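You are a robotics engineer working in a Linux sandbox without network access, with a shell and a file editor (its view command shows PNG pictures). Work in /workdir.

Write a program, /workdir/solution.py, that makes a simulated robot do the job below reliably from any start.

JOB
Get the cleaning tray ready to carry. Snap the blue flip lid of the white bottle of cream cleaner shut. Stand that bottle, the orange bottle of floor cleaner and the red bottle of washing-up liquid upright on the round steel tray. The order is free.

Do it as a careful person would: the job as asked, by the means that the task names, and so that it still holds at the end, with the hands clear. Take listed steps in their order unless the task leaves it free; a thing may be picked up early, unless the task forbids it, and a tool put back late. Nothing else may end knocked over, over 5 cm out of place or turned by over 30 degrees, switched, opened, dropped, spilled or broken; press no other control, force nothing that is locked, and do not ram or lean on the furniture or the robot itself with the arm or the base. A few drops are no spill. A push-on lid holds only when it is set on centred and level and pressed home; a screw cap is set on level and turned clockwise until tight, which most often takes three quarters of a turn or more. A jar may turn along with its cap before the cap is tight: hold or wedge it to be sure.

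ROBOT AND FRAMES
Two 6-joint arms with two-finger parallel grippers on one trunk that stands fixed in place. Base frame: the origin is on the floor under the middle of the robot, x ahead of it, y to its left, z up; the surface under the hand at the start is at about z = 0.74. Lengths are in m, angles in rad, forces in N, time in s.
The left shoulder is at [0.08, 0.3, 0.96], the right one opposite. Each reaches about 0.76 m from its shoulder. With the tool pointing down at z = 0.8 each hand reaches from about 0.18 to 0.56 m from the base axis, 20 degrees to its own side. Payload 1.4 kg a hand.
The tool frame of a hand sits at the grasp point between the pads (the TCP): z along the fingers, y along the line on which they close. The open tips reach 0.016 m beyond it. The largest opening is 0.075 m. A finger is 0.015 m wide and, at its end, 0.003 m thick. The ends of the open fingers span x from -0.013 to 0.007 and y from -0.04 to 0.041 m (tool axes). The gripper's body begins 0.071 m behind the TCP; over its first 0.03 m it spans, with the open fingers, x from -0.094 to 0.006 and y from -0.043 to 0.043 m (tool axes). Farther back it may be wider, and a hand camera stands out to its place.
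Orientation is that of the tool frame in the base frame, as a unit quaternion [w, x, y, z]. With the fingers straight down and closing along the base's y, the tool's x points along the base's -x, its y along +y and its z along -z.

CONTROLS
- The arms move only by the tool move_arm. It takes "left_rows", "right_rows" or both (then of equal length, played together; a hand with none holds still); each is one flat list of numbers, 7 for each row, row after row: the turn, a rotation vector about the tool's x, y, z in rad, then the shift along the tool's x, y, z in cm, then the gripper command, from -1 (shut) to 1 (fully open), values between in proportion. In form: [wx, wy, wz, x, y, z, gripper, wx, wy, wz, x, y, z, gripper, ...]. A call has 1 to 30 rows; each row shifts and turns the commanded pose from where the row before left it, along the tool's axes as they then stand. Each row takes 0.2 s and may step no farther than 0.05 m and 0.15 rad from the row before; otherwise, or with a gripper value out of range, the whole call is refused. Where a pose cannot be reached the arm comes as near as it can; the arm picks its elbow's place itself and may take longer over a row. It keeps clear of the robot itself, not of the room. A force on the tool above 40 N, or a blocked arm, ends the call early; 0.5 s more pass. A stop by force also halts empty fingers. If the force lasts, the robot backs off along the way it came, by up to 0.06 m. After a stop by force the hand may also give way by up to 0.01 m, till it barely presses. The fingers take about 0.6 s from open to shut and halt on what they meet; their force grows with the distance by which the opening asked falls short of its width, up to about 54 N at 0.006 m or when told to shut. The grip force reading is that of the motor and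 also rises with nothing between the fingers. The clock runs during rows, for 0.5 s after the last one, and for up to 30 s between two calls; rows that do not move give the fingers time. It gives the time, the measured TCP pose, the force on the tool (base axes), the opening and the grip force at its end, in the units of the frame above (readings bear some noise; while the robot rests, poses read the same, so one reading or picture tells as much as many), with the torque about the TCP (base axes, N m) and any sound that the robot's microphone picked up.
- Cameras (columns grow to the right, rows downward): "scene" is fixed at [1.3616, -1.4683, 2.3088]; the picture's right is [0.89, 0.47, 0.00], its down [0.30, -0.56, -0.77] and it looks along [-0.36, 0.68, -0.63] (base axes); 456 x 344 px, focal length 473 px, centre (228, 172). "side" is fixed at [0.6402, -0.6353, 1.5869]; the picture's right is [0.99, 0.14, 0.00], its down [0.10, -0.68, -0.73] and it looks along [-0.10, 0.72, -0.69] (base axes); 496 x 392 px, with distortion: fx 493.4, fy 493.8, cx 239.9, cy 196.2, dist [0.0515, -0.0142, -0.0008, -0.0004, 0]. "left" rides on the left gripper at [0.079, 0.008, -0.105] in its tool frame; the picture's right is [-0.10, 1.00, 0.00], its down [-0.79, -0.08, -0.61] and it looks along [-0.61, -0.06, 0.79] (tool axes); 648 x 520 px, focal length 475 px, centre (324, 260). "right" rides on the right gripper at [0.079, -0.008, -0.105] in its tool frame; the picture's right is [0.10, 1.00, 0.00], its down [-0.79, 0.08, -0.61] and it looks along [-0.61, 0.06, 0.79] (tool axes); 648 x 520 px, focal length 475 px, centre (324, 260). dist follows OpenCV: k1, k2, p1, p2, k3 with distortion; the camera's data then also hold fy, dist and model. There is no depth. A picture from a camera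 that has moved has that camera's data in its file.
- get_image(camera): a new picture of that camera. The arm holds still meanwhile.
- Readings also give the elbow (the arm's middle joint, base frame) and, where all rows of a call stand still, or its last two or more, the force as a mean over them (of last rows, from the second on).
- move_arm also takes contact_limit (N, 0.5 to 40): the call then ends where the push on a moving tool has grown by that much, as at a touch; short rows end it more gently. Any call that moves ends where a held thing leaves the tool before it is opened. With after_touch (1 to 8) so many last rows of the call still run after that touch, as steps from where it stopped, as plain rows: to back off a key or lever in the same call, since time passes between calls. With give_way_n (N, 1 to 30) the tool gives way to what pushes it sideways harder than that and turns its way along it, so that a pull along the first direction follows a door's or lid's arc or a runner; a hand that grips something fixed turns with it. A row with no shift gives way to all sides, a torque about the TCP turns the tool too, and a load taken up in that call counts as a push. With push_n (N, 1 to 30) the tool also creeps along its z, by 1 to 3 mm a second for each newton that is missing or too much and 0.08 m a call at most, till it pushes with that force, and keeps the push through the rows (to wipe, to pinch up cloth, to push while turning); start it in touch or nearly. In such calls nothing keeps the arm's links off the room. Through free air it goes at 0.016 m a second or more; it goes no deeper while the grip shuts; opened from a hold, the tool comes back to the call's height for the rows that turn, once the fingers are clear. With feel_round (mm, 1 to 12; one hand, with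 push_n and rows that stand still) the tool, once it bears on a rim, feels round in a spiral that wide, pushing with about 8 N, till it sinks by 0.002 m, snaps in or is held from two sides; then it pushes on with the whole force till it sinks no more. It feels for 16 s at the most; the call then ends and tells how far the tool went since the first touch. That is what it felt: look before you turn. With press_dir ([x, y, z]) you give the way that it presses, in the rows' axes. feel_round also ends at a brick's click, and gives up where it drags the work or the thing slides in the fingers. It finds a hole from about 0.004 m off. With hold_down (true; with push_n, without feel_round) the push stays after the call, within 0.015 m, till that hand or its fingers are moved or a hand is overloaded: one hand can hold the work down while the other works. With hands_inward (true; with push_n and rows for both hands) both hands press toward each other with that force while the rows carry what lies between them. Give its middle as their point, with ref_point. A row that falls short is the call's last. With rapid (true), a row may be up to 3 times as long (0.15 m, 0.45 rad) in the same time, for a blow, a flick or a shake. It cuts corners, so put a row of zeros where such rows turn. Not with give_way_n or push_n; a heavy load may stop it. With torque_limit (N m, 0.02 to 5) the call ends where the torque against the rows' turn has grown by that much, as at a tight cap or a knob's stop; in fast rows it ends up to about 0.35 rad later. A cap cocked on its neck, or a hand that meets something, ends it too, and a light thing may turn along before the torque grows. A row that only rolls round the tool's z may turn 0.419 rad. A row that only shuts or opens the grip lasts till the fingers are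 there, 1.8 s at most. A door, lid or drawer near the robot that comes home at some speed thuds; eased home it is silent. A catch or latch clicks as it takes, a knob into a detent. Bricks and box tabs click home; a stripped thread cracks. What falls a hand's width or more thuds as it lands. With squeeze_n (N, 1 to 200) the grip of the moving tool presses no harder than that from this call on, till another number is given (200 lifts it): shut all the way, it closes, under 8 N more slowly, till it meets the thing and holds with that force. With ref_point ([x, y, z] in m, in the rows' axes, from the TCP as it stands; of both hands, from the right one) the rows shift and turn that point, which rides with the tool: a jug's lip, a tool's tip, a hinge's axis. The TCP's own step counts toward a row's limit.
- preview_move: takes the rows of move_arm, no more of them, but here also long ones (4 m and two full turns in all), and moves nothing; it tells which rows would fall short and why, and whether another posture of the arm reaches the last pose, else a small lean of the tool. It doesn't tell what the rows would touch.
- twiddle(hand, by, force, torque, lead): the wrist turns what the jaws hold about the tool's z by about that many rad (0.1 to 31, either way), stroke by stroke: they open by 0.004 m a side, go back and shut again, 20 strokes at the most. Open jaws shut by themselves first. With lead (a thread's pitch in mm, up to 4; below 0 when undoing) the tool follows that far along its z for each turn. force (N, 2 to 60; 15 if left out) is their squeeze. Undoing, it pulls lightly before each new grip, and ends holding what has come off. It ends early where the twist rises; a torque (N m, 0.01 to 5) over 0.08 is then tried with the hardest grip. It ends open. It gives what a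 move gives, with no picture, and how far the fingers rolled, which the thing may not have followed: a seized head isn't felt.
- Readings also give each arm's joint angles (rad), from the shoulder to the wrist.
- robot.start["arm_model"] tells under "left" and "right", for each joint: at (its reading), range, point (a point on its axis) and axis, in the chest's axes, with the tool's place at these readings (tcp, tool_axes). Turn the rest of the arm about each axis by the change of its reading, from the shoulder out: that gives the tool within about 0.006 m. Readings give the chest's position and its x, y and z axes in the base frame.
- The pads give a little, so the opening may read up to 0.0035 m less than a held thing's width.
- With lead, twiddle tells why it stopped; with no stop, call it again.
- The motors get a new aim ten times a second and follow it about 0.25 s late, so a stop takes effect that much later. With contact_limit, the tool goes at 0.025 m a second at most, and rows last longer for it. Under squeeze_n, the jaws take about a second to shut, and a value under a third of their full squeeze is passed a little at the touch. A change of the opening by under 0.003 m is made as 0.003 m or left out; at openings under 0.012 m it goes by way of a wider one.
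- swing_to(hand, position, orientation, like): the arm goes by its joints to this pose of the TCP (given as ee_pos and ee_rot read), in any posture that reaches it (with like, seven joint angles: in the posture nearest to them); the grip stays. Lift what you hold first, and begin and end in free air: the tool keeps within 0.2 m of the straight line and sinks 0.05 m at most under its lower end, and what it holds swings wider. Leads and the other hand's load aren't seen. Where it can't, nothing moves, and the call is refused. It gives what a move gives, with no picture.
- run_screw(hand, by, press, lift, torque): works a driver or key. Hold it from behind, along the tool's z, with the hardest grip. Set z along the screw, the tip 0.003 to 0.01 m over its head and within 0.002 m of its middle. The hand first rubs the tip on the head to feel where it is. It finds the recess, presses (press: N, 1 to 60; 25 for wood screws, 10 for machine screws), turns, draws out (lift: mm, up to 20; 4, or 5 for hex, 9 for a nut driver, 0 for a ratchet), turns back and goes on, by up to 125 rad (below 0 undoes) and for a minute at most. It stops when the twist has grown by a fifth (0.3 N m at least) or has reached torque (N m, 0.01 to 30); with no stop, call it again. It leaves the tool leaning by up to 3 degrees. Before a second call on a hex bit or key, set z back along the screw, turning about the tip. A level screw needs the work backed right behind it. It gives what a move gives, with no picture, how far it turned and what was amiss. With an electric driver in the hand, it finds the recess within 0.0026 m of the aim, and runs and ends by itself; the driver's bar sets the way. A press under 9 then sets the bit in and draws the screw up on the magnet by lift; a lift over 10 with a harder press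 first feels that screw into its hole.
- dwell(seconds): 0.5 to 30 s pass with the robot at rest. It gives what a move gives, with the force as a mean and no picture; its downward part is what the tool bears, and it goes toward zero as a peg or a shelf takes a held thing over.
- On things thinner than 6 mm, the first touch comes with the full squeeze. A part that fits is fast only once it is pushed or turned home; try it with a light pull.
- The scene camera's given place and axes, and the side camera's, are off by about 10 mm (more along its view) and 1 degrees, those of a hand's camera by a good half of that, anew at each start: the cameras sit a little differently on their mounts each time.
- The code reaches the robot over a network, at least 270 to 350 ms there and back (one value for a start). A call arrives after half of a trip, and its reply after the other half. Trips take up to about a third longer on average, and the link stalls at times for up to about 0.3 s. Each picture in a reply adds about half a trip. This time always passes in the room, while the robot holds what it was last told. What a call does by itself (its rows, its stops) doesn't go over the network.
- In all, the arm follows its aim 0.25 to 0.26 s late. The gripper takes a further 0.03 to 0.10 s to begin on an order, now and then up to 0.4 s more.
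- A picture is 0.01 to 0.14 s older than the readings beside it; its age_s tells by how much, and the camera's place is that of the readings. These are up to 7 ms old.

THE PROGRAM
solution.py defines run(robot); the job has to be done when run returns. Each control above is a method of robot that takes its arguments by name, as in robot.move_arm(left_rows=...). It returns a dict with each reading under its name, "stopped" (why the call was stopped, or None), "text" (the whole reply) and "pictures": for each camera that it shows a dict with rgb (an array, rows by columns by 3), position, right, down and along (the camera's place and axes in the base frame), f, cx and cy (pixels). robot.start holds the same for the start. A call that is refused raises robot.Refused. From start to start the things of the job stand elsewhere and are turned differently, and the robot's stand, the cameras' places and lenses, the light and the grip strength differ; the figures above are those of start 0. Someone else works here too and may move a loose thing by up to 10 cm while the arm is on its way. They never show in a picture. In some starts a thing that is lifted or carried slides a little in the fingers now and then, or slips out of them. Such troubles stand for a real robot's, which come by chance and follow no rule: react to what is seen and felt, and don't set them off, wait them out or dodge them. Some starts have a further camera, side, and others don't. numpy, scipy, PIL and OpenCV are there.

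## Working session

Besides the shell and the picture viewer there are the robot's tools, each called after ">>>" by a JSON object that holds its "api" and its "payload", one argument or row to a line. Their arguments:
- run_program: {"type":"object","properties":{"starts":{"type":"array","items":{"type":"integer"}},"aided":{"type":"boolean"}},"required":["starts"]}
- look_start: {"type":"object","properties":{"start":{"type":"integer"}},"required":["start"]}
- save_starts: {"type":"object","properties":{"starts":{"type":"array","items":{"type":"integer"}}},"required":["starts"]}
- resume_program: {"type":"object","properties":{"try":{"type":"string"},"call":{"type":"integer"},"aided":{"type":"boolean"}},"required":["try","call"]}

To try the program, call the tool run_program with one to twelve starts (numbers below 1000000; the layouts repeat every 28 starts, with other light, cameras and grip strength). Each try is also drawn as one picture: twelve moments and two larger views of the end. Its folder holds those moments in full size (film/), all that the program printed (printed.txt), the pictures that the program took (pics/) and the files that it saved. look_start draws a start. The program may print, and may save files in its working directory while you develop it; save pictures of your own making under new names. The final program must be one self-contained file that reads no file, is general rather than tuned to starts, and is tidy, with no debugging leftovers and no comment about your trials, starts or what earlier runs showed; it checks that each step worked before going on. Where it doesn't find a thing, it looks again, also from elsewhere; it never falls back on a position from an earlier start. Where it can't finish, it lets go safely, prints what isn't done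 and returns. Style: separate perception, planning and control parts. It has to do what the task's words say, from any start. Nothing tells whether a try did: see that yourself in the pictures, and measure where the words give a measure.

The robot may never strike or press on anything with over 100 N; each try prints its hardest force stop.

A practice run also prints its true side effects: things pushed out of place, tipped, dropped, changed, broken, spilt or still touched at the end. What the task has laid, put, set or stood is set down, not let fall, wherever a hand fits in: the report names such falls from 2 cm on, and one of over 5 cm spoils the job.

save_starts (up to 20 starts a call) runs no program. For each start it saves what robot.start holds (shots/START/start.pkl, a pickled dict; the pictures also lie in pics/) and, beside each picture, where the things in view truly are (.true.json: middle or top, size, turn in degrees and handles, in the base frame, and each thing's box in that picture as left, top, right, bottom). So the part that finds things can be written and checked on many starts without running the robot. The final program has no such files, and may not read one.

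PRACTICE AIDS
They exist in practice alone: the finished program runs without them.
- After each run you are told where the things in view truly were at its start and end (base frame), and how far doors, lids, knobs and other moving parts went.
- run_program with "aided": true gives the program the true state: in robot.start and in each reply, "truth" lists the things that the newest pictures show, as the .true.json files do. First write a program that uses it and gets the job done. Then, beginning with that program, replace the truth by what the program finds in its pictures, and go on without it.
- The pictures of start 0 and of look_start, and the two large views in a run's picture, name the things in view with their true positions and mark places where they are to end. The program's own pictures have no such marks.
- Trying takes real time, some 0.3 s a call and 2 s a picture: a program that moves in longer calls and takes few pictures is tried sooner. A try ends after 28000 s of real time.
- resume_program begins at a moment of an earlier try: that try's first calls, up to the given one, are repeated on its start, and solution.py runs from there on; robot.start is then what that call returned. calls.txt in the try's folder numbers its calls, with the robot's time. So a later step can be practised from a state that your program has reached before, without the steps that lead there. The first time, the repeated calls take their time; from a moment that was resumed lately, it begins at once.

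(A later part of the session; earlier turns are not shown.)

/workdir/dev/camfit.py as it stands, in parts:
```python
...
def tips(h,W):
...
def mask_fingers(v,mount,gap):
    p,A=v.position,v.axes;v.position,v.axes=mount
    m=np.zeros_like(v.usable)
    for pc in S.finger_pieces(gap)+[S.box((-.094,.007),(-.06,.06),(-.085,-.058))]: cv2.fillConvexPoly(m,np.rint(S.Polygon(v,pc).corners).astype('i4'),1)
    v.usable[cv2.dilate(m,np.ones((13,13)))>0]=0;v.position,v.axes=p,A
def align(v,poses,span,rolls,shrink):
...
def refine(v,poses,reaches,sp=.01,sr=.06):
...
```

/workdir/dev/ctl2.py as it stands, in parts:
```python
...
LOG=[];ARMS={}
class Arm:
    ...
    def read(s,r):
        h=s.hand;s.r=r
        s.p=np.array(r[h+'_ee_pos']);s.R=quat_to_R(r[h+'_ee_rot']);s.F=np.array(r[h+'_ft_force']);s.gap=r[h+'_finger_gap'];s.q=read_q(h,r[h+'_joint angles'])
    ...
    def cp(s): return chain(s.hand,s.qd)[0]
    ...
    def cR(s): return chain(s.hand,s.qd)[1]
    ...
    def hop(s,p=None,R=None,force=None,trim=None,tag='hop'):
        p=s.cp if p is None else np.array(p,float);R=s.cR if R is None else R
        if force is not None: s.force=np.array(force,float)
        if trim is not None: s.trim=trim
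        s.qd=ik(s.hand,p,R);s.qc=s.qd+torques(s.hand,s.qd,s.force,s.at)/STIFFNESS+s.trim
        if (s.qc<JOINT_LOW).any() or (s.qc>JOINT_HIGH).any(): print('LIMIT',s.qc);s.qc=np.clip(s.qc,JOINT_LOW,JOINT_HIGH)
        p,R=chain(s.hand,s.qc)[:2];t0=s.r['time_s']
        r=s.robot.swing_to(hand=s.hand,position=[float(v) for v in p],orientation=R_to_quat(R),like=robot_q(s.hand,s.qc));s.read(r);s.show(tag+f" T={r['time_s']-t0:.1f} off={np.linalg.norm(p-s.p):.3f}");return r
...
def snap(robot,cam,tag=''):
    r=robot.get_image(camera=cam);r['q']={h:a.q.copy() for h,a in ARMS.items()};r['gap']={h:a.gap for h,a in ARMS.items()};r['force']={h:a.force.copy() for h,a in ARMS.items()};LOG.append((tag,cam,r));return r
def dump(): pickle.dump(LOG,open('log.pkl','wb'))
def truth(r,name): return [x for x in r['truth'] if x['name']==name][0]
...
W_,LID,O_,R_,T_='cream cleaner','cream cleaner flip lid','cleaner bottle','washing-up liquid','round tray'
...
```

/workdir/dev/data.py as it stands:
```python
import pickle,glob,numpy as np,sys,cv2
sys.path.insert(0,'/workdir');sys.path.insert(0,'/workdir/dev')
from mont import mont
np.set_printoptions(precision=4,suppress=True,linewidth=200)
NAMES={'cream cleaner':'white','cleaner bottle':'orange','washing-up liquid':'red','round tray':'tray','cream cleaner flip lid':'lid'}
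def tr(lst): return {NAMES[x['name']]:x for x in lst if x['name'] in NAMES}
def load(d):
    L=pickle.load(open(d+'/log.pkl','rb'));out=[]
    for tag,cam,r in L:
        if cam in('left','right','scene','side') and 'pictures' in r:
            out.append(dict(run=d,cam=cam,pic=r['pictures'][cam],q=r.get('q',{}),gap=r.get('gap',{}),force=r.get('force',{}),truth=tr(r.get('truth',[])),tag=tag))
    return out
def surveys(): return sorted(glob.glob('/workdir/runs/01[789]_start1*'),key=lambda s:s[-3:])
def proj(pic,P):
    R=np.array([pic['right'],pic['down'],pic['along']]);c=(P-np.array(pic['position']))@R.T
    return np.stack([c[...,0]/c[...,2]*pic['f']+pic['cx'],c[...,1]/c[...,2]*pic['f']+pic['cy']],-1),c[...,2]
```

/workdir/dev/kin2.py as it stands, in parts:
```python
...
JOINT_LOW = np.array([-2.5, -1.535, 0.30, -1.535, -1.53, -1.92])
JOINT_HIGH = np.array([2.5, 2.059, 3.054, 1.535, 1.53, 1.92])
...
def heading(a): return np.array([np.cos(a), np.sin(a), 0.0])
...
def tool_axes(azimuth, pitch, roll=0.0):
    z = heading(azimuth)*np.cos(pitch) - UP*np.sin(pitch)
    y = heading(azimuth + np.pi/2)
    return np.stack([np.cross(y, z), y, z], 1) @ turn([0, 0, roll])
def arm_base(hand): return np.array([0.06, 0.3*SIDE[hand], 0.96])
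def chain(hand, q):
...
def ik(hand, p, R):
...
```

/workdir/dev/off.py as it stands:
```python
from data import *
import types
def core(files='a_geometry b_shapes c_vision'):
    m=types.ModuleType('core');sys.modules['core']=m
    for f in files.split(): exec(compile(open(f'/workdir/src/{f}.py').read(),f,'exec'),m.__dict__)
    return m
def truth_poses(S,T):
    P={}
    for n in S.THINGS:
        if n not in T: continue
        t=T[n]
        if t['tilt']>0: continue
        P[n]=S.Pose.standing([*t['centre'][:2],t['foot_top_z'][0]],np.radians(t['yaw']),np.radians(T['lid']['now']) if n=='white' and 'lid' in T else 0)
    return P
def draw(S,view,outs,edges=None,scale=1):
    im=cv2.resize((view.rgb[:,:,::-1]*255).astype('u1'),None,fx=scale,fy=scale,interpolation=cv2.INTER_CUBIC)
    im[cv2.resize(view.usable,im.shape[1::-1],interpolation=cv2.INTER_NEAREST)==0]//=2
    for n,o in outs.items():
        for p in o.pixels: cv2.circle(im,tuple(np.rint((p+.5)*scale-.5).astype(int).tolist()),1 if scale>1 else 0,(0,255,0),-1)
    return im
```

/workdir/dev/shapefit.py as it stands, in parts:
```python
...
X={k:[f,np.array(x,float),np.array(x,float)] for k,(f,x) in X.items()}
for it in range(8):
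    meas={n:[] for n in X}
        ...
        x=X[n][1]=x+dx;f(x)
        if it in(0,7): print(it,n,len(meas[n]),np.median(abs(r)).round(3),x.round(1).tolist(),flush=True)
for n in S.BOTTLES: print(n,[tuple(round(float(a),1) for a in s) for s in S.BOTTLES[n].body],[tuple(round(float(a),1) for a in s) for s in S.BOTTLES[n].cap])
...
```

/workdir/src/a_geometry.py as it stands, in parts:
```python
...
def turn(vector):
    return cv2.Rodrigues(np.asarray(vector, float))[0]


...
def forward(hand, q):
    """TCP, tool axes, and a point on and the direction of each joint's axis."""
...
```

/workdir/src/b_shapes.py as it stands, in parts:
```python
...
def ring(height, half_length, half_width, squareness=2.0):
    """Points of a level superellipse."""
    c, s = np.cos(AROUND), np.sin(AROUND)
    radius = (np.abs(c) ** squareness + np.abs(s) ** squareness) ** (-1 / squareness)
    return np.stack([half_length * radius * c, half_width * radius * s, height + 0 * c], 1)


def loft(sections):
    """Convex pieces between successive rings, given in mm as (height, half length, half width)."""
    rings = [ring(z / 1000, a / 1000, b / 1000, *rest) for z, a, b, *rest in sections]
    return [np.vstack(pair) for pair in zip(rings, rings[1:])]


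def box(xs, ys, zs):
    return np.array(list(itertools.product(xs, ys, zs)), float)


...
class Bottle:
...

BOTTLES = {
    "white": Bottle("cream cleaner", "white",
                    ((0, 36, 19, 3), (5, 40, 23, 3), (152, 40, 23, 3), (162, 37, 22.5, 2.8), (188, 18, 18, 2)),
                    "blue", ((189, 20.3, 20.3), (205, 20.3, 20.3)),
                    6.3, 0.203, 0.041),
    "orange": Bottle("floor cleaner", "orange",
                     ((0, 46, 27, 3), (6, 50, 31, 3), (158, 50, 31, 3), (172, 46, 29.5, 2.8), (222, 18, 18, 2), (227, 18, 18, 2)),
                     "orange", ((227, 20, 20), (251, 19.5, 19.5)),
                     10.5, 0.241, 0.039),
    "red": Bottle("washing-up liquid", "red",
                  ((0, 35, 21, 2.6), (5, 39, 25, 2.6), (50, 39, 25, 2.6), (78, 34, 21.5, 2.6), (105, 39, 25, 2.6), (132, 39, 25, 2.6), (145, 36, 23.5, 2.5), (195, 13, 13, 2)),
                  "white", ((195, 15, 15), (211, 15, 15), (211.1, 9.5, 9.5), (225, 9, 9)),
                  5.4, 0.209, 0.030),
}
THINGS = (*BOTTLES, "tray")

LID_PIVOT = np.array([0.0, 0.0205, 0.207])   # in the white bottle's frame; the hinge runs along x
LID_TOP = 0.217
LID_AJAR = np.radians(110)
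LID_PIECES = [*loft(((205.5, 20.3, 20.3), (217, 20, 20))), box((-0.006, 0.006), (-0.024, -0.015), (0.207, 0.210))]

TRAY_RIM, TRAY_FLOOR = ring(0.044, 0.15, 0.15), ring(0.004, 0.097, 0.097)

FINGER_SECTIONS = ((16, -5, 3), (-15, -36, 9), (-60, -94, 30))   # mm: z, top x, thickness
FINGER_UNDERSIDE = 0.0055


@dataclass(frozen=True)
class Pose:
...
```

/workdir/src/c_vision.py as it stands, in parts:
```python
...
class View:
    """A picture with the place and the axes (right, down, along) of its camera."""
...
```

View /workdir/v/a.png

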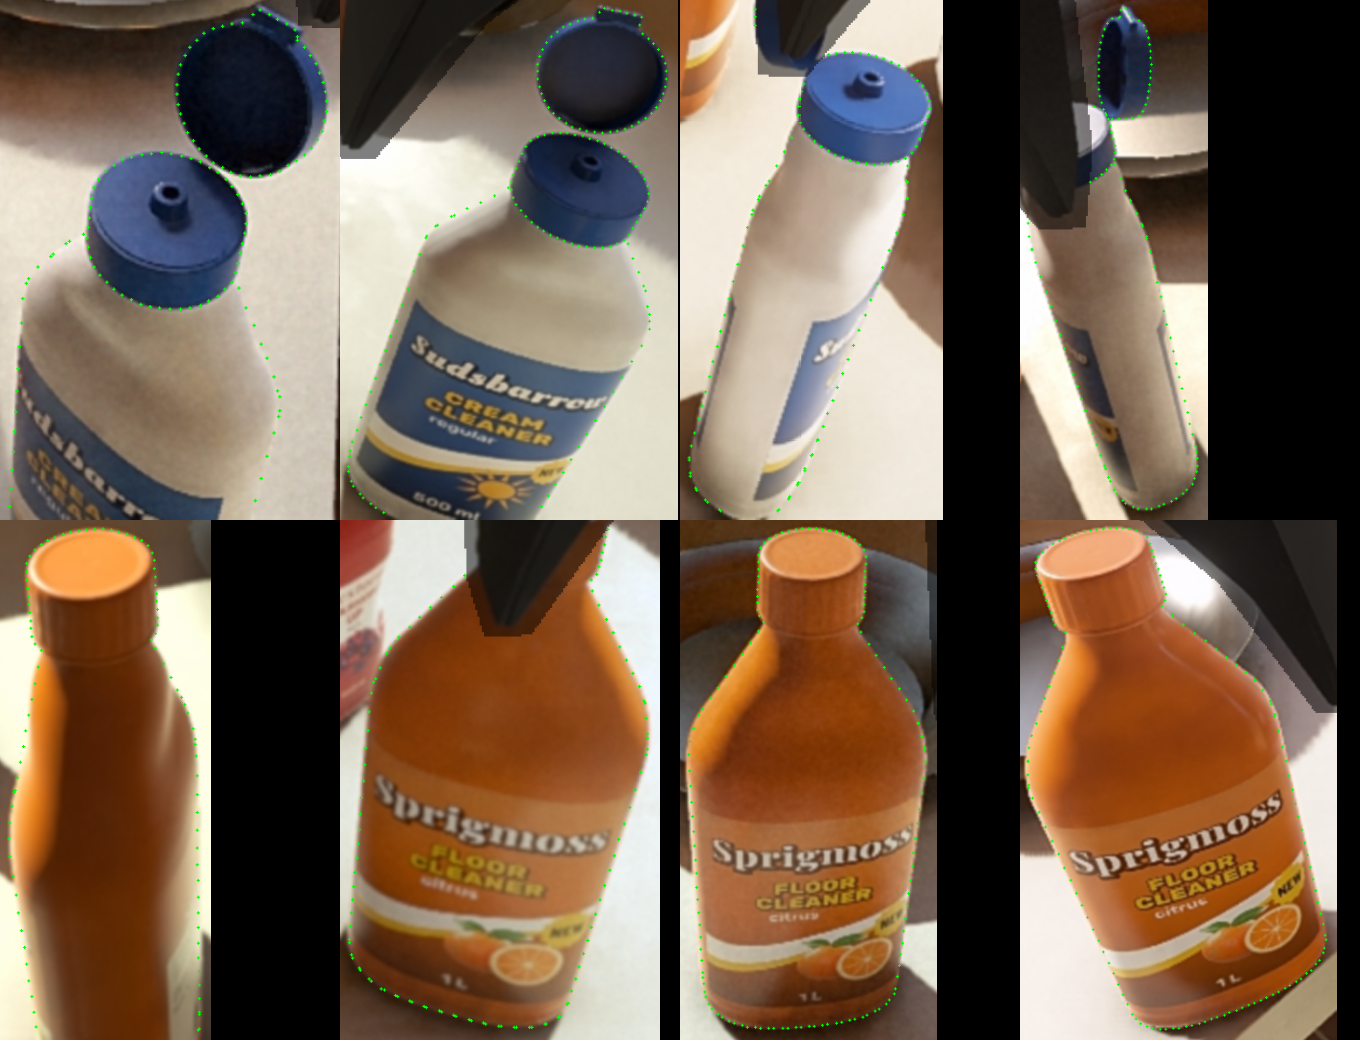

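```bash
cd /workdir/dev; sed -i 's/w=.01\//w=.08\//; s/range(8):/range(12):/; s/if it in(0,7)/if it in(11,)/' shapefit.py; python shapefit.py
```

```text
100
11 white 84 0.286 [2.7, 39.6, 22.9, 3.4, 4.8, 148.1, 156.9, 36.1, 20.3, 2.6, 184.6, 18.2, 191.5, 19.7, 205.1, 19.3, 208.4, 208.2, 19.6, 217.2, 19.1, 6.5, 22.6, 209.8]
11 orange 95 0.343 [2.7, 49.3, 30.8, 4.3, 5.3, 157.8, 167.8, 47.1, 28.3, 2.7, 218.6, 17.6, 228.7, 19.8, 251.4, 19.3]
11 red 52 0.256 [2.6, 38.3, 24.4, 4.3, 5.5, 48.9, 77.3, 33.7, 21.0, 103.1, 130.2, 140.8, 34.2, 22.1, 2.4, 195.4, 11.5, 15.1, 210.8, 11.0, 225.0, 8.7]
11 tray 99 0.311 [43.8, 149.7, 3.4, 97.9]
white [(0.0, 36.2, 19.5, 2.7), (4.8, 39.6, 22.9, 2.7), (148.1, 39.6, 22.9, 2.7), (156.9, 36.1, 20.3, 2.6), (184.6, 18.2, 18.2, 2.0)] [(191.5, 19.7, 19.7), (205.1, 19.7, 19.7)]
orange [(0.0, 45.0, 26.5, 2.7), (5.3, 49.3, 30.8, 2.7), (157.8, 49.3, 30.8, 2.7), (167.8, 47.1, 28.3, 2.7), (218.6, 17.6, 17.6, 2.0), (228.7, 17.6, 17.6, 2.0)] [(228.7, 19.8, 19.8), (251.4, 19.3, 19.3)]
red [(0.0, 34.0, 20.2, 2.6), (5.5, 38.3, 24.4, 2.6), (48.9, 38.3, 24.4, 2.6), (77.3, 33.7, 21.0, 2.6), (103.1, 38.3, 24.4, 2.6), (130.2, 38.3, 24.4, 2.6), (140.8, 34.2, 22.1, 2.4), (195.4, 11.5, 11.5, 2.0)] [(195.4, 15.1, 15.1), (210.8, 15.1, 15.1), (210.9, 11.0, 11.0), (225.0, 8.7, 8.7)]
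```

```bash
cd /workdir/dev; python - <<'E'
s=open('../src/b_shapes.py').read()
a=s.index('BOTTLES = {');b=s.index('FINGER_SECTIONS')
s=s[:a]+'''BOTTLES = {
    "white": Bottle("cream cleaner", "white",
                    ((0, 36, 19.5, 2.7), (5, 40, 23, 2.7), (148, 40, 23, 2.7), (157, 36, 20.5, 2.6),
                     (185, 18, 18), (191.5, 17.5, 17.5)),
                    "blue", ((191.5, 19.8, 19.8), (205.3, 19.8, 19.8)),
                    weight=6.3, grip_height=0.203, grip_width=0.041),
    "orange": Bottle("floor cleaner", "orange",
                     ((0, 45, 26.5, 2.7), (5.5, 49.7, 31, 2.7), (158, 49.7, 31, 2.7), (168, 47, 28.5, 2.7),
                      (218.5, 17.6, 17.6), (228.5, 17.6, 17.6)),
                     "orange", ((228.5, 19.9, 19.9), (251.3, 19.4, 19.4)),
                     weight=10.5, grip_height=0.241, grip_width=0.039),
    "red": Bottle("washing-up liquid", "red",
                  ((0, 34, 20.3, 2.6), (5.5, 38.7, 24.7, 2.6), (49, 38.7, 24.7, 2.6), (77, 34, 21.2, 2.6),
                   (103, 38.7, 24.7, 2.6), (130, 38.7, 24.7, 2.6), (141, 34.4, 22.2, 2.4), (195.4, 11.6, 11.6)),
                  "white", ((195.4, 15.1, 15.1), (210.8, 15.1, 15.1), (210.9, 10.3, 10.3), (225, 8.8, 8.8)),
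                  weight=5.4, grip_height=0.209, grip_width=0.030),
}
THINGS = (*BOTTLES, "tray")

LID_PIVOT = np.array([0.0, 0.02, 0.207])   # in the white bottle's frame; the hinge runs along x
LID_TOP = 0.2157
LID_AJAR = np.radians(110)
LID_PIECES = [*loft(((206.5, 19.7, 19.7), (215.7, 19.2, 19.2))),
              box((-0.0065, 0.0065), (-0.023, -0.015), (0.208, 0.21))]

TRAY_RIM, TRAY_FLOOR = ring(0.044, 0.15, 0.15), ring(0.004, 0.098, 0.098)

'''+s[b:]
open('../src/b_shapes.py','w').write(s)
E
python camfit.py >/dev/null; cat > t6.py <<'E'
from off import *
S=core()
C=pickle.load(open('cams.pkl','rb'))
import collections
G=collections.defaultdict(list)
for c in C:
    if c['cam'] in S.HANDS and c['n']>230 and c['support']>.5:
        h=c['cam'];tp,tR,pts,ax=S.forward(h,c['q']);dR=c['axes']@c['told'][1].T;w=S.Rotation.from_matrix(dR).as_rotvec()
        tcp=c['pos']+dR@(tp-c['told'][0]);J=np.r_[np.cross(ax,tcp-pts).T,ax.T]
        e=np.r_[tcp-tp,w];G[c['run'][-3:],h].append(np.r_[tR.T@e[:3]*1000,np.degrees(tR.T@w),np.degrees(np.linalg.solve(J,e)),np.sqrt(np.diag(c['cov'])[3:6]).max()*1000,np.degrees(c['q'][0])])
np.set_printoptions(precision=1)
for k in list(G)[:14]:
    for r in G[k]: print(k,r[:3],r[3:6],r[6:12],r[12:])
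A=np.array([np.mean(g,0) for g in G.values()]);print('mean',A.mean(0));print('std',A.std(0));print(np.corrcoef(A[:,:6].T).round(2))
print('within',np.sqrt(np.mean([np.var(g,0,ddof=1) for g in G.values() if len(g)>1],0)).round(2).tolist())
for cam in('scene','side'):
    X=np.array([np.r_[np.degrees(c['told'][1].T@c['x'][:3]),c['told'][1].T@c['x'][3:]*1000] for c in C if c['cam']==cam]);print(cam,X.mean(0),X.std(0),np.mean([c['grow'] for c in C if c['cam']==cam]).round(2))
M=np.array([c['mount'][0] for c in C if c['mount']]);print('mount',np.degrees(M[:,:3]).std(0),M[:,3:].mean(0)*1000,M[:,3:].std(0)*1000,np.mean([c['grow'] for c in C if c['mount']]).round(2))
E
python t6.py
```

```text
('112', 'left') [-6.4 -8.  -3.8] [-1.  -3.2  5.1] [-3.1 -1.3  0.3 -2.2  2.   2.1] [  0.9 -44.9]
('112', 'left') [-1.3 -1.2 -4.7] [-0.6 -3.3  5. ] [-1.5 -2.7  1.8 -2.5  1.1  3.6] [  0.7 -10. ]
('112', 'right') [ 1.7 -3.3 -4.1] [ 2.2 -0.5 -1.5] [ 0.9 -0.7 -0.   0.3 -2.5 -0.6] [ 1.4 10. ]
('112', 'right') [-1.  -1.  -1.5] [ 3.1 -0.2 -1.4] [ 2.   0.  -0.4  0.1 -3.7  0.5] [ 0.8 45. ]
('113', 'left') [ 1.4 -0.4  0.9] [ 2.3 -0.8  1.9] [ 1.1 -1.1  1.5 -1.1 -2.6  2.9] [  1.3 -44.9]
('113', 'left') [ 2.  -1.5 -0.8] [ 2.6 -1.1  2. ] [ 1.  -1.5  1.6 -1.2 -2.9  3. ] [  1.3 -10.2]
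('113', 'right') [ 0.4  0.2 -2.3] [-0.9 -0.7 -1.4] [-0.3 -0.7  0.3 -0.3  1.  -1.7] [ 0.5 10.1]
('114', 'left') [ 5.2  2.4 -0.6] [-1.   2.3 -2.9] [ 0.4  1.1 -1.   2.3  0.9 -2.5] [  1.2 -45. ]
('114', 'left') [ 3.3 -0.1 -2.9] [-0.1  1.9 -3.1] [ 0.5  1.1 -1.8  2.6 -0.1 -2.6] [  0.7 -10.2]
('114', 'right') [ 2.  -0.4 -1.9] [1.8 1.  2.1] [ 0.7  0.5 -0.9  1.4 -2.   2.8] [0.7 9.9]
('114', 'right') [ 3.  -1.2 -1. ] [2.3 1.2 2.2] [ 0.8  0.5 -0.6  1.3 -2.6  2.9] [ 0.7 44.8]
('115', 'left') [-4.  -9.5 -8.2] [-1.5 -2.9  3.1] [-3.4 -1.4 -0.6 -0.9  2.6 -0.2] [  2.9 -44.9]
('115', 'left') [ 0.7  0.2 -8.3] [-1.2 -3.3  3.3] [-1.2 -3.   1.4 -1.7  1.5  2.1] [ 0.9 -9.9]
('115', 'right') [ 2.7  0.3 -3.4] [ 0.1 -1.6 -3.8] [ 0.8 -2.1  1.6 -1.1 -0.3 -3. ] [1.5 9.8]
('116', 'left') [ 3.2 -6.1  0.6] [0.5 2.7 1.7] [-1.4  1.9 -1.7  2.6 -0.   0.4] [ 0.7 24.8]
('116', 'left') [  8.8 -10.7  -1.7] [0.9 3.2 1.5] [-2.1  1.1 -1.1  3.2 -0.3 -0.5] [ 0.6 59.7]
('117', 'left') [13.3  6.3 -0.3] [ 1.6  2.5 -2.9] [ 3.  -0.6  1.3  1.9 -2.5 -0. ] [  0.8 -44.9]
('117', 'left') [6.1 1.7 0.7] [ 2.   2.3 -2.7] [ 2.2  0.8 -0.4  1.9 -2.7 -0.6] [  0.9 -10. ]
('117', 'right') [  4.9   0.2 -12.9] [ 0.4 -1.1  0.1] [ 0.3 -1.8 -0.9  1.5 -0.5  0.4] [ 0.7 10. ]
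('117', 'right') [  1.3   0.3 -11.9] [ 1.  -0.9 -0.1] [ 0.7 -0.7 -2.   1.8 -1.2  0.5] [ 1.3 44.7]
('118', 'left') [5.9 5.4 1. ] [ 0.7  3.5 -0.2] [ 1.6  2.  -1.6  3.2 -1.2  1.3] [  0.7 -44.9]
('118', 'left') [4.5 2.  1.7] [ 1.4  2.8 -0.1] [ 1.3  1.6 -1.1  2.3 -1.8  1.2] [  1.5 -10.1]
('118', 'right') [ 2.9 -0.6 -0.8] [-1.8  1.7 -2. ] [-0.9  1.  -1.1  1.8  2.  -2.9] [0.9 9.9]
('118', 'right') [ 3.9 -4.4  0.2] [-1.3  2.2 -2.1] [-1.4  1.2 -1.   2.1  1.8 -3.5] [ 0.6 44.9]
('119', 'left') [2.1 2.7 0.7] [-2.6  2.3  1. ] [-1.2  1.7 -1.6  2.2  2.9 -0.2] [  1.1 -45. ]
('119', 'left') [ 3.   2.1 -1.2] [-1.7  2.   1. ] [-0.8  1.2 -1.4  2.2  1.9  0.3] [  1.  -10.1]
mean [ 2.9 -1.5 -1.9  0.3  0.5 -0.6 -0.  -0.2 -0.1  0.7 -0.3 -0.6  1.   1.5]
std [ 2.9  3.4  4.2  1.4  2.1  2.6  1.2  1.6  1.2  1.7  1.7  2.1  0.3 28.2]
[[ 1.   0.2  0.1  0.2  0.6 -0.2]
 [ 0.2  1.  -0.2 -0.3 -0.1 -0.1]
 [ 0.1 -0.2  1.   0.3  0.7 -0.2]
 [ 0.2 -0.3  0.3  1.   0.3 -0.2]
 [ 0.6 -0.1  0.7  0.3  1.  -0.1]
 [-0.2 -0.1 -0.2 -0.2 -0.1  1. ]]
within [2.02, 3.31, 1.29, 0.39, 0.25, 0.23, 0.72, 0.49, 0.63, 0.3, 0.49, 0.8, 0.59, 24.64]
scene [ 0.   0.1 -0.1 -2.8 -3.2 -4.5] [ 0.7  0.5  0.6  6.1  5.1 10.6] -0.09
side [-0.   0.   0.   0.8 -1.7  0.7] [0.4 0.2 0.4 3.5 3.2 5.1] -0.11
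mount [0.7 0.1 1.2] [-0.4  0.8  2.2] [5.5 3.3 6. ] -0.07
```

```bash
cd /workdir/dev; cat > p10.py <<'E'
def run(robot):
  try: run2(robot)
  finally: dump()
def okq(q): return q is not None and (q>JOINT_LOW+.03).all() and (q<JOINT_HIGH-.03).all()
def run2(robot):
    LOG.append(('start','start',robot.start))
    A=Arm(robot,'left');B=Arm(robot,'right');Arm.show=lambda s,t:None
    for X in (A,B):
        p=X.cp.copy();az=np.arctan2(X.cR[1,1],X.cR[0,1])-np.pi/2
        for z in np.linspace(p[2],1.07,6)[1:]:
            for pitch in np.radians(np.arange(90,30,-2)):
                g=np.array([p[0],p[1],z]);R=tool_axes(az,pitch)
                if okq(ik(X.hand,g,R)): break
            X.hop(g,R)
    def to(X,q1):
        q0=X.qd.copy();n=int(np.abs(q1-q0).max()/.4)+1
        for i in range(1,n+1): X.hop(*chain(X.hand,q0+(q1-q0)*i/n)[:2])
    def out(X,az):
        az=np.radians(az);g=arm_base(X.hand)+.27*heading(az);g[2]=1.09;to(X,ik(X.hand,g,tool_axes(az,np.radians(72))))
    out(B,-25);r=snap(robot,'scene')
    X=A;c=np.mean([truth(r,n)['centre'] for n in (W_,O_,T_,T_)],0)
    for az in(-30,-10,10): out(X,az);snap(robot,'left','survey')
    for az,rad,z,pitch in [(-20,.3,1.15,55),(-20,.2,1.05,50),(-20,.2,1.05,35),(-20,.3,1.25,45),(20,.3,1.09,60),(35,.42,1.09,55),(10,.45,1.09,58),(-50,.35,1.09,60),(-65,.36,1.09,55),(20,.55,1.09,45),(-20,.2,1.05,50),(-20,.3,1.15,55)]:
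        g=arm_base(X.hand)+rad*heading(np.radians(az));g[2]=z;d=c-g;q=ik(X.hand,g,tool_axes(np.arctan2(d[1],d[0]),np.radians(pitch)))
        if not okq(q): print('no',az,rad,q);continue
        to(X,q);snap(robot,'left','posture')
E
cd ..; cat dev/kin2.py dev/ctl2.py dev/p10.py > solution.py
```

```text
(no output)
```

>>> {"api": "run_program", "payload": {
  "starts": [146,160,174],
  "aided": true
}}

```text
start 146: the program ran to its end; ended at 41 s after 41 calls; force stops 0; side effects: none; picture: runs/020_start146/film.png
truly, at the start (base frame, m): cream cleaner flip lid middle [0.699, -0.25, 0.964], turned to 110.0 degrees (shut 0.0, open 150.0); cream cleaner middle [0.67, -0.257, 0.843], turned -78.0 degrees; round tray middle [0.713, 0.1, 0.763], turned 162.0 degrees; cleaner bottle middle [0.467, -0.103, 0.864], turned -43.0 degrees; washing-up liquid middle [0.329, 0.013, 0.852], turned 47.0 degrees; lid middle [0.467, -0.103, 0.979], turned -43.0 degrees
truly, at the end (base frame, m): cream cleaner flip lid middle [0.699, -0.25, 0.964], turned to 110.0 degrees (shut 0.0, open 150.0); cream cleaner middle [0.67, -0.257, 0.843], turned -78.0 degrees; round tray middle [0.713, 0.1, 0.763], turned 162.0 degrees; cleaner bottle middle [0.467, -0.103, 0.864], turned -43.0 degrees; washing-up liquid middle [0.329, 0.013, 0.852], turned 47.0 degrees; lid middle [0.467, -0.103, 0.979], turned -43.0 degrees
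truly, parts that move: cream cleaner flip lid turns from 0 (shut) to 150 (open) degrees: 110 at the start, 110 to 110 on the way, 110 at the end
no -20 0.3 [-0.2241  0.2647  0.3027  1.8405 -0.3108  0.327 ]
no 20 0.3 [ 0.4991  0.1556  1.2081  1.7233 -0.521   1.4615]
no 35 0.42 None
no 10 0.45 None
no -65 0.36 [-1.2921  0.2892  1.067   1.5744  0.5777 -1.1971]
no 20 0.55 None

start 160: the program ran to its end; ended at 43 s after 41 calls; force stops 0; side effects: none; picture: runs/020_start160/film.png
truly, at the start (base frame, m): cream cleaner flip lid middle [0.662, -0.178, 0.964], turned to 110.0 degrees (shut 0.0, open 150.0); cream cleaner middle [0.632, -0.173, 0.843], turned -100.0 degrees; round tray middle [0.666, 0.223, 0.763], turned -27.0 degrees; cleaner bottle middle [0.482, -0.075, 0.864], turned -55.0 degrees; washing-up liquid middle [0.457, 0.085, 0.852], turned -25.0 degrees; lid middle [0.482, -0.075, 0.979], turned -55.0 degrees
truly, at the end (base frame, m): cream cleaner flip lid middle [0.662, -0.178, 0.964], turned to 110.0 degrees (shut 0.0, open 150.0); cream cleaner middle [0.632, -0.173, 0.843], turned -100.0 degrees; round tray middle [0.666, 0.223, 0.763], turned -27.0 degrees; cleaner bottle middle [0.482, -0.075, 0.864], turned -55.0 degrees; washing-up liquid middle [0.457, 0.085, 0.852], turned -25.0 degrees; lid middle [0.482, -0.075, 0.979], turned -55.0 degrees
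truly, parts that move: cream cleaner flip lid turns from 0 (shut) to 150 (open) degrees: 110 at the start, 110 to 110 on the way, 110 at the end
no -20 0.3 [-0.2878  0.1591  0.4948  1.7139 -0.1507  0.1524]
no 20 0.3 [ 0.498   0.1342  1.2338  1.6852 -0.5168  1.3933]
no 35 0.42 None
no 10 0.45 None
no -65 0.36 [-1.2995  0.4126  0.8867  1.7837  0.6084 -1.4686]
no 20 0.55 None

start 174: the program ran to its end; ended at 41 s after 41 calls; force stops 0; side effects: none; picture: runs/020_start174/film.png
truly, at the start (base frame, m): cream cleaner flip lid middle [0.699, -0.25, 0.964], turned to 110.0 degrees (shut 0.0, open 150.0); cream cleaner middle [0.67, -0.257, 0.843], turned -78.0 degrees; round tray middle [0.713, 0.1, 0.763], turned 162.0 degrees; cleaner bottle middle [0.467, -0.103, 0.864], turned -43.0 degrees; washing-up liquid middle [0.329, 0.013, 0.852], turned 47.0 degrees; lid middle [0.467, -0.103, 0.979], turned -43.0 degrees
truly, at the end (base frame, m): cream cleaner flip lid middle [0.699, -0.25, 0.964], turned to 110.0 degrees (shut 0.0, open 150.0); cream cleaner middle [0.67, -0.257, 0.843], turned -78.0 degrees; round tray middle [0.713, 0.1, 0.763], turned 162.0 degrees; cleaner bottle middle [0.467, -0.103, 0.864], turned -43.0 degrees; washing-up liquid middle [0.329, 0.013, 0.852], turned 47.0 degrees; lid middle [0.467, -0.103, 0.979], turned -43.0 degrees
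truly, parts that move: cream cleaner flip lid turns from 0 (shut) to 150 (open) degrees: 110 at the start, 110 to 110 on the way, 110 at the end
no -20 0.3 [-0.2241  0.2647  0.3027  1.8405 -0.3108  0.327 ]
no 20 0.3 [ 0.4991  0.1556  1.2081  1.7233 -0.521   1.4615]
no 35 0.42 None
no 10 0.45 None
no -65 0.36 [-1.2921  0.2892  1.067   1.5744  0.5777 -1.1971]
no 20 0.55 None
```

```bash
cd /workdir/dev; cat > t7.py <<'E'
from camfit import *
np.set_printoptions(precision=1)
for d in sorted(glob.glob('/workdir/runs/020*')):
    V=load(d);h='left';x,p,A=tips(h,[v for v in V if v['cam']==h]);T={}
    for v in V: T.update(v['truth'])
    poses=truth_poses(S,T)
    for e in V:
        if e['cam']!=h: continue
        v=S.View(h,e['pic']);mask_fingers(v,(p,A),.075);tp,tR,pts,ax=S.forward(h,e['q'][h])
        v.position=v.position+tR@x[3:];v.axes=S.turn(tR@x[:3])@v.axes;v.told_position,v.told_axes=v.position,v.axes
        sc=align(v,poses,.1,np.radians([-6,-3,0,3,6]),4);r=refine(v,poses,[10,8,6,4,3,2.5,2.5])
        if not r or r['n']<150: continue
        dR=v.axes@v.told_axes.T;w=S.Rotation.from_matrix(dR).as_rotvec();tcp=v.position+dR@(tp-v.told_position)
        print(d[-3:],np.degrees(e['q'][h]).round(0),'tool',tR.T@(tcp-tp)*1000,np.degrees(tR.T@w),'world',(tcp-tp)*1000,np.degrees(w),r['n'],round(r['support'],2))
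E
python t7.py
```

```text
146 [-30.  -2.  80.  84.  -0.  -0.] tool [ 5.7  3.  -0.6] [0.6 2.6 0.1] world [-3.4  5.4 -1.1] [ 0.8  2.6 -0.3] 399 0.75
146 [-10.  -2.  81.  84.   0.   0.] tool [5.5 1.1 0. ] [1.2 2.2 0.3] world [-5.   2.1 -1.7] [-0.6  2.3 -0.6] 272 0.75
146 [-15.  -3.  72.  80. -13.  19.] tool [ 6.5 -0.4 -0.4] [ 1.3  2.  -0.4] world [-4.8  3.1 -3.3] [ 0.2  2.4 -0.5] 445 0.77
146 [-12. -39. 119.  62. -14.  18.] tool [ 6.4 -1.7  0.5] [ 1.4  1.9 -0. ] world [-4.8  1.2 -4.5] [ 0.2  2.2 -0.9] 417 0.7
146 [ -4. -52. 130.  51. -24.  19.] tool [ 6.1 -3.7  1.3] [ 1.3  1.3 -0.1] world [-4.1 -1.6 -5.7] [ 0.   1.6 -1. ] 339 0.73
146 [-55.   8.  72.  78.  20. -39.] tool [5.1 9.1 1.4] [-1.6  2.8  1.5] world [-1.8  9.6 -3.8] [ 2.6  2.3 -0.5] 313 0.8
146 [-12. -39. 119.  63. -14.  17.] tool [ 6.5 -1.2  0.4] [1.4 1.9 0. ] world [-4.6  1.8 -4.4] [ 0.2  2.2 -0.9] 416 0.69
146 [-15.  -5.  72.  80. -13.  19.] tool [ 6.3 -0.8 -0.4] [ 1.3  1.9 -0.3] world [-4.7  2.6 -3.4] [ 0.2  2.2 -0.5] 417 0.76
160 [-30.  -2.  80.  84.  -0.   0.] tool [ 3.  -3.2 -2.9] [ 2.1  0.9 -3.2] world [-4.8 -0.9  1.8] [-2.1  2.3  2.5] 460 0.79
160 [-10.  -2.  81.  84.   0.  -0.] tool [ 1.9 -3.6 -3.2] [ 2.4  0.7 -3.1] world [-3.4 -3.1  2.5] [-3.   1.3  2.2] 441 0.77
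160 [10. -2. 81. 84.  0. -0.] tool [ 0.2 -0.1 -3.9] [ 2.9  0.7 -2.7] world [-1.3 -0.3  3.6] [-3.6  0.   1.7] 159 0.81
160 [-18.  -5.  73.  78.  -6.   9.] tool [ 2.1 -3.  -2.6] [ 2.   0.4 -3.1] world [-4.2 -1.1  1. ] [-2.8  2.   1.5] 309 0.81
160 [-16. -40. 120.  61.  -7.   8.] tool [ 2.2 -4.9 -2.8] [ 2.   0.4 -2.7] world [-5.3 -2.8  0.8] [-2.8  1.8  0.8] 426 0.77
160 [-12. -54. 131.  49. -12.   8.] tool [ 1.1 -5.1 -3.8] [ 1.9 -0.2 -2.6] world [-5.6 -2.9  1.3] [-2.9  1.3 -0.1] 291 0.78
160 [-56.  12.  67.  85.  25. -55.] tool [ 5.5  1.1 -1. ] [ 0.   2.9 -2.6] world [-5.3  0.8 -1.9] [-1.4  2.9  2.3] 355 0.78
160 [-16. -40. 120.  61.  -6.   8.] tool [ 2.2 -3.8 -3. ] [ 1.9  0.4 -2.9] world [-4.9 -1.8  0.9] [-2.8  1.8  1. ] 421 0.77
160 [-18.  -6.  73.  78.  -6.   9.] tool [ 2.  -2.9 -2.9] [ 1.9  0.4 -3.1] world [-4.3 -1.   1.2] [-2.8  1.9  1.4] 305 0.78
174 [-30.  -2.  80.  84.   0.  -0.] tool [ 4.4  1.6 -0.9] [ 0.3  2.6 -0.5] world [-3.   3.6 -0.4] [0.9 2.5 0.4] 353 0.77
174 [-10.  -2.  81.  84.   0.   0.] tool [ 4.6  0.2 -0. ] [ 0.9  2.2 -0.3] world [-4.3  1.  -1.4] [-0.5  2.4 -0. ] 260 0.72
174 [-16.  -4.  72.  80. -13.  19.] tool [ 5.  -1.3  0.1] [ 1.1  2.1 -0.9] world [-4.1  1.5 -2.9] [0.2 2.5 0.1] 426 0.75
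174 [-12. -39. 119.  62. -14.  18.] tool [ 5.4 -2.2  1.3] [ 1.2  1.9 -0.6] world [-4.   0.1 -4.5] [ 0.1  2.3 -0.3] 404 0.68
174 [ -4. -52. 131.  51. -25.  19.] tool [ 5.2 -4.1  2.3] [ 1.   1.3 -0.7] world [-3.3 -2.7 -5.6] [-0.3  1.7 -0.4] 323 0.71
174 [-55.   8.  72.  78.  20. -39.] tool [4.2 7.5 1.5] [-1.8  2.8  0.9] world [-1.3  7.9 -3.4] [2.6 2.3 0.1] 310 0.74
174 [-12. -39. 119.  62. -14.  17.] tool [ 5.2 -2.1  1.2] [ 1.1  1.9 -0.6] world [-3.9  0.1 -4.3] [ 0.   2.3 -0.3] 400 0.69
174 [-15.  -5.  72.  80. -13.  19.] tool [ 5.1 -1.3  0.4] [ 1.   2.  -0.9] world [-3.9  1.4 -3.3] [0.1 2.4 0.1] 403 0.74
```

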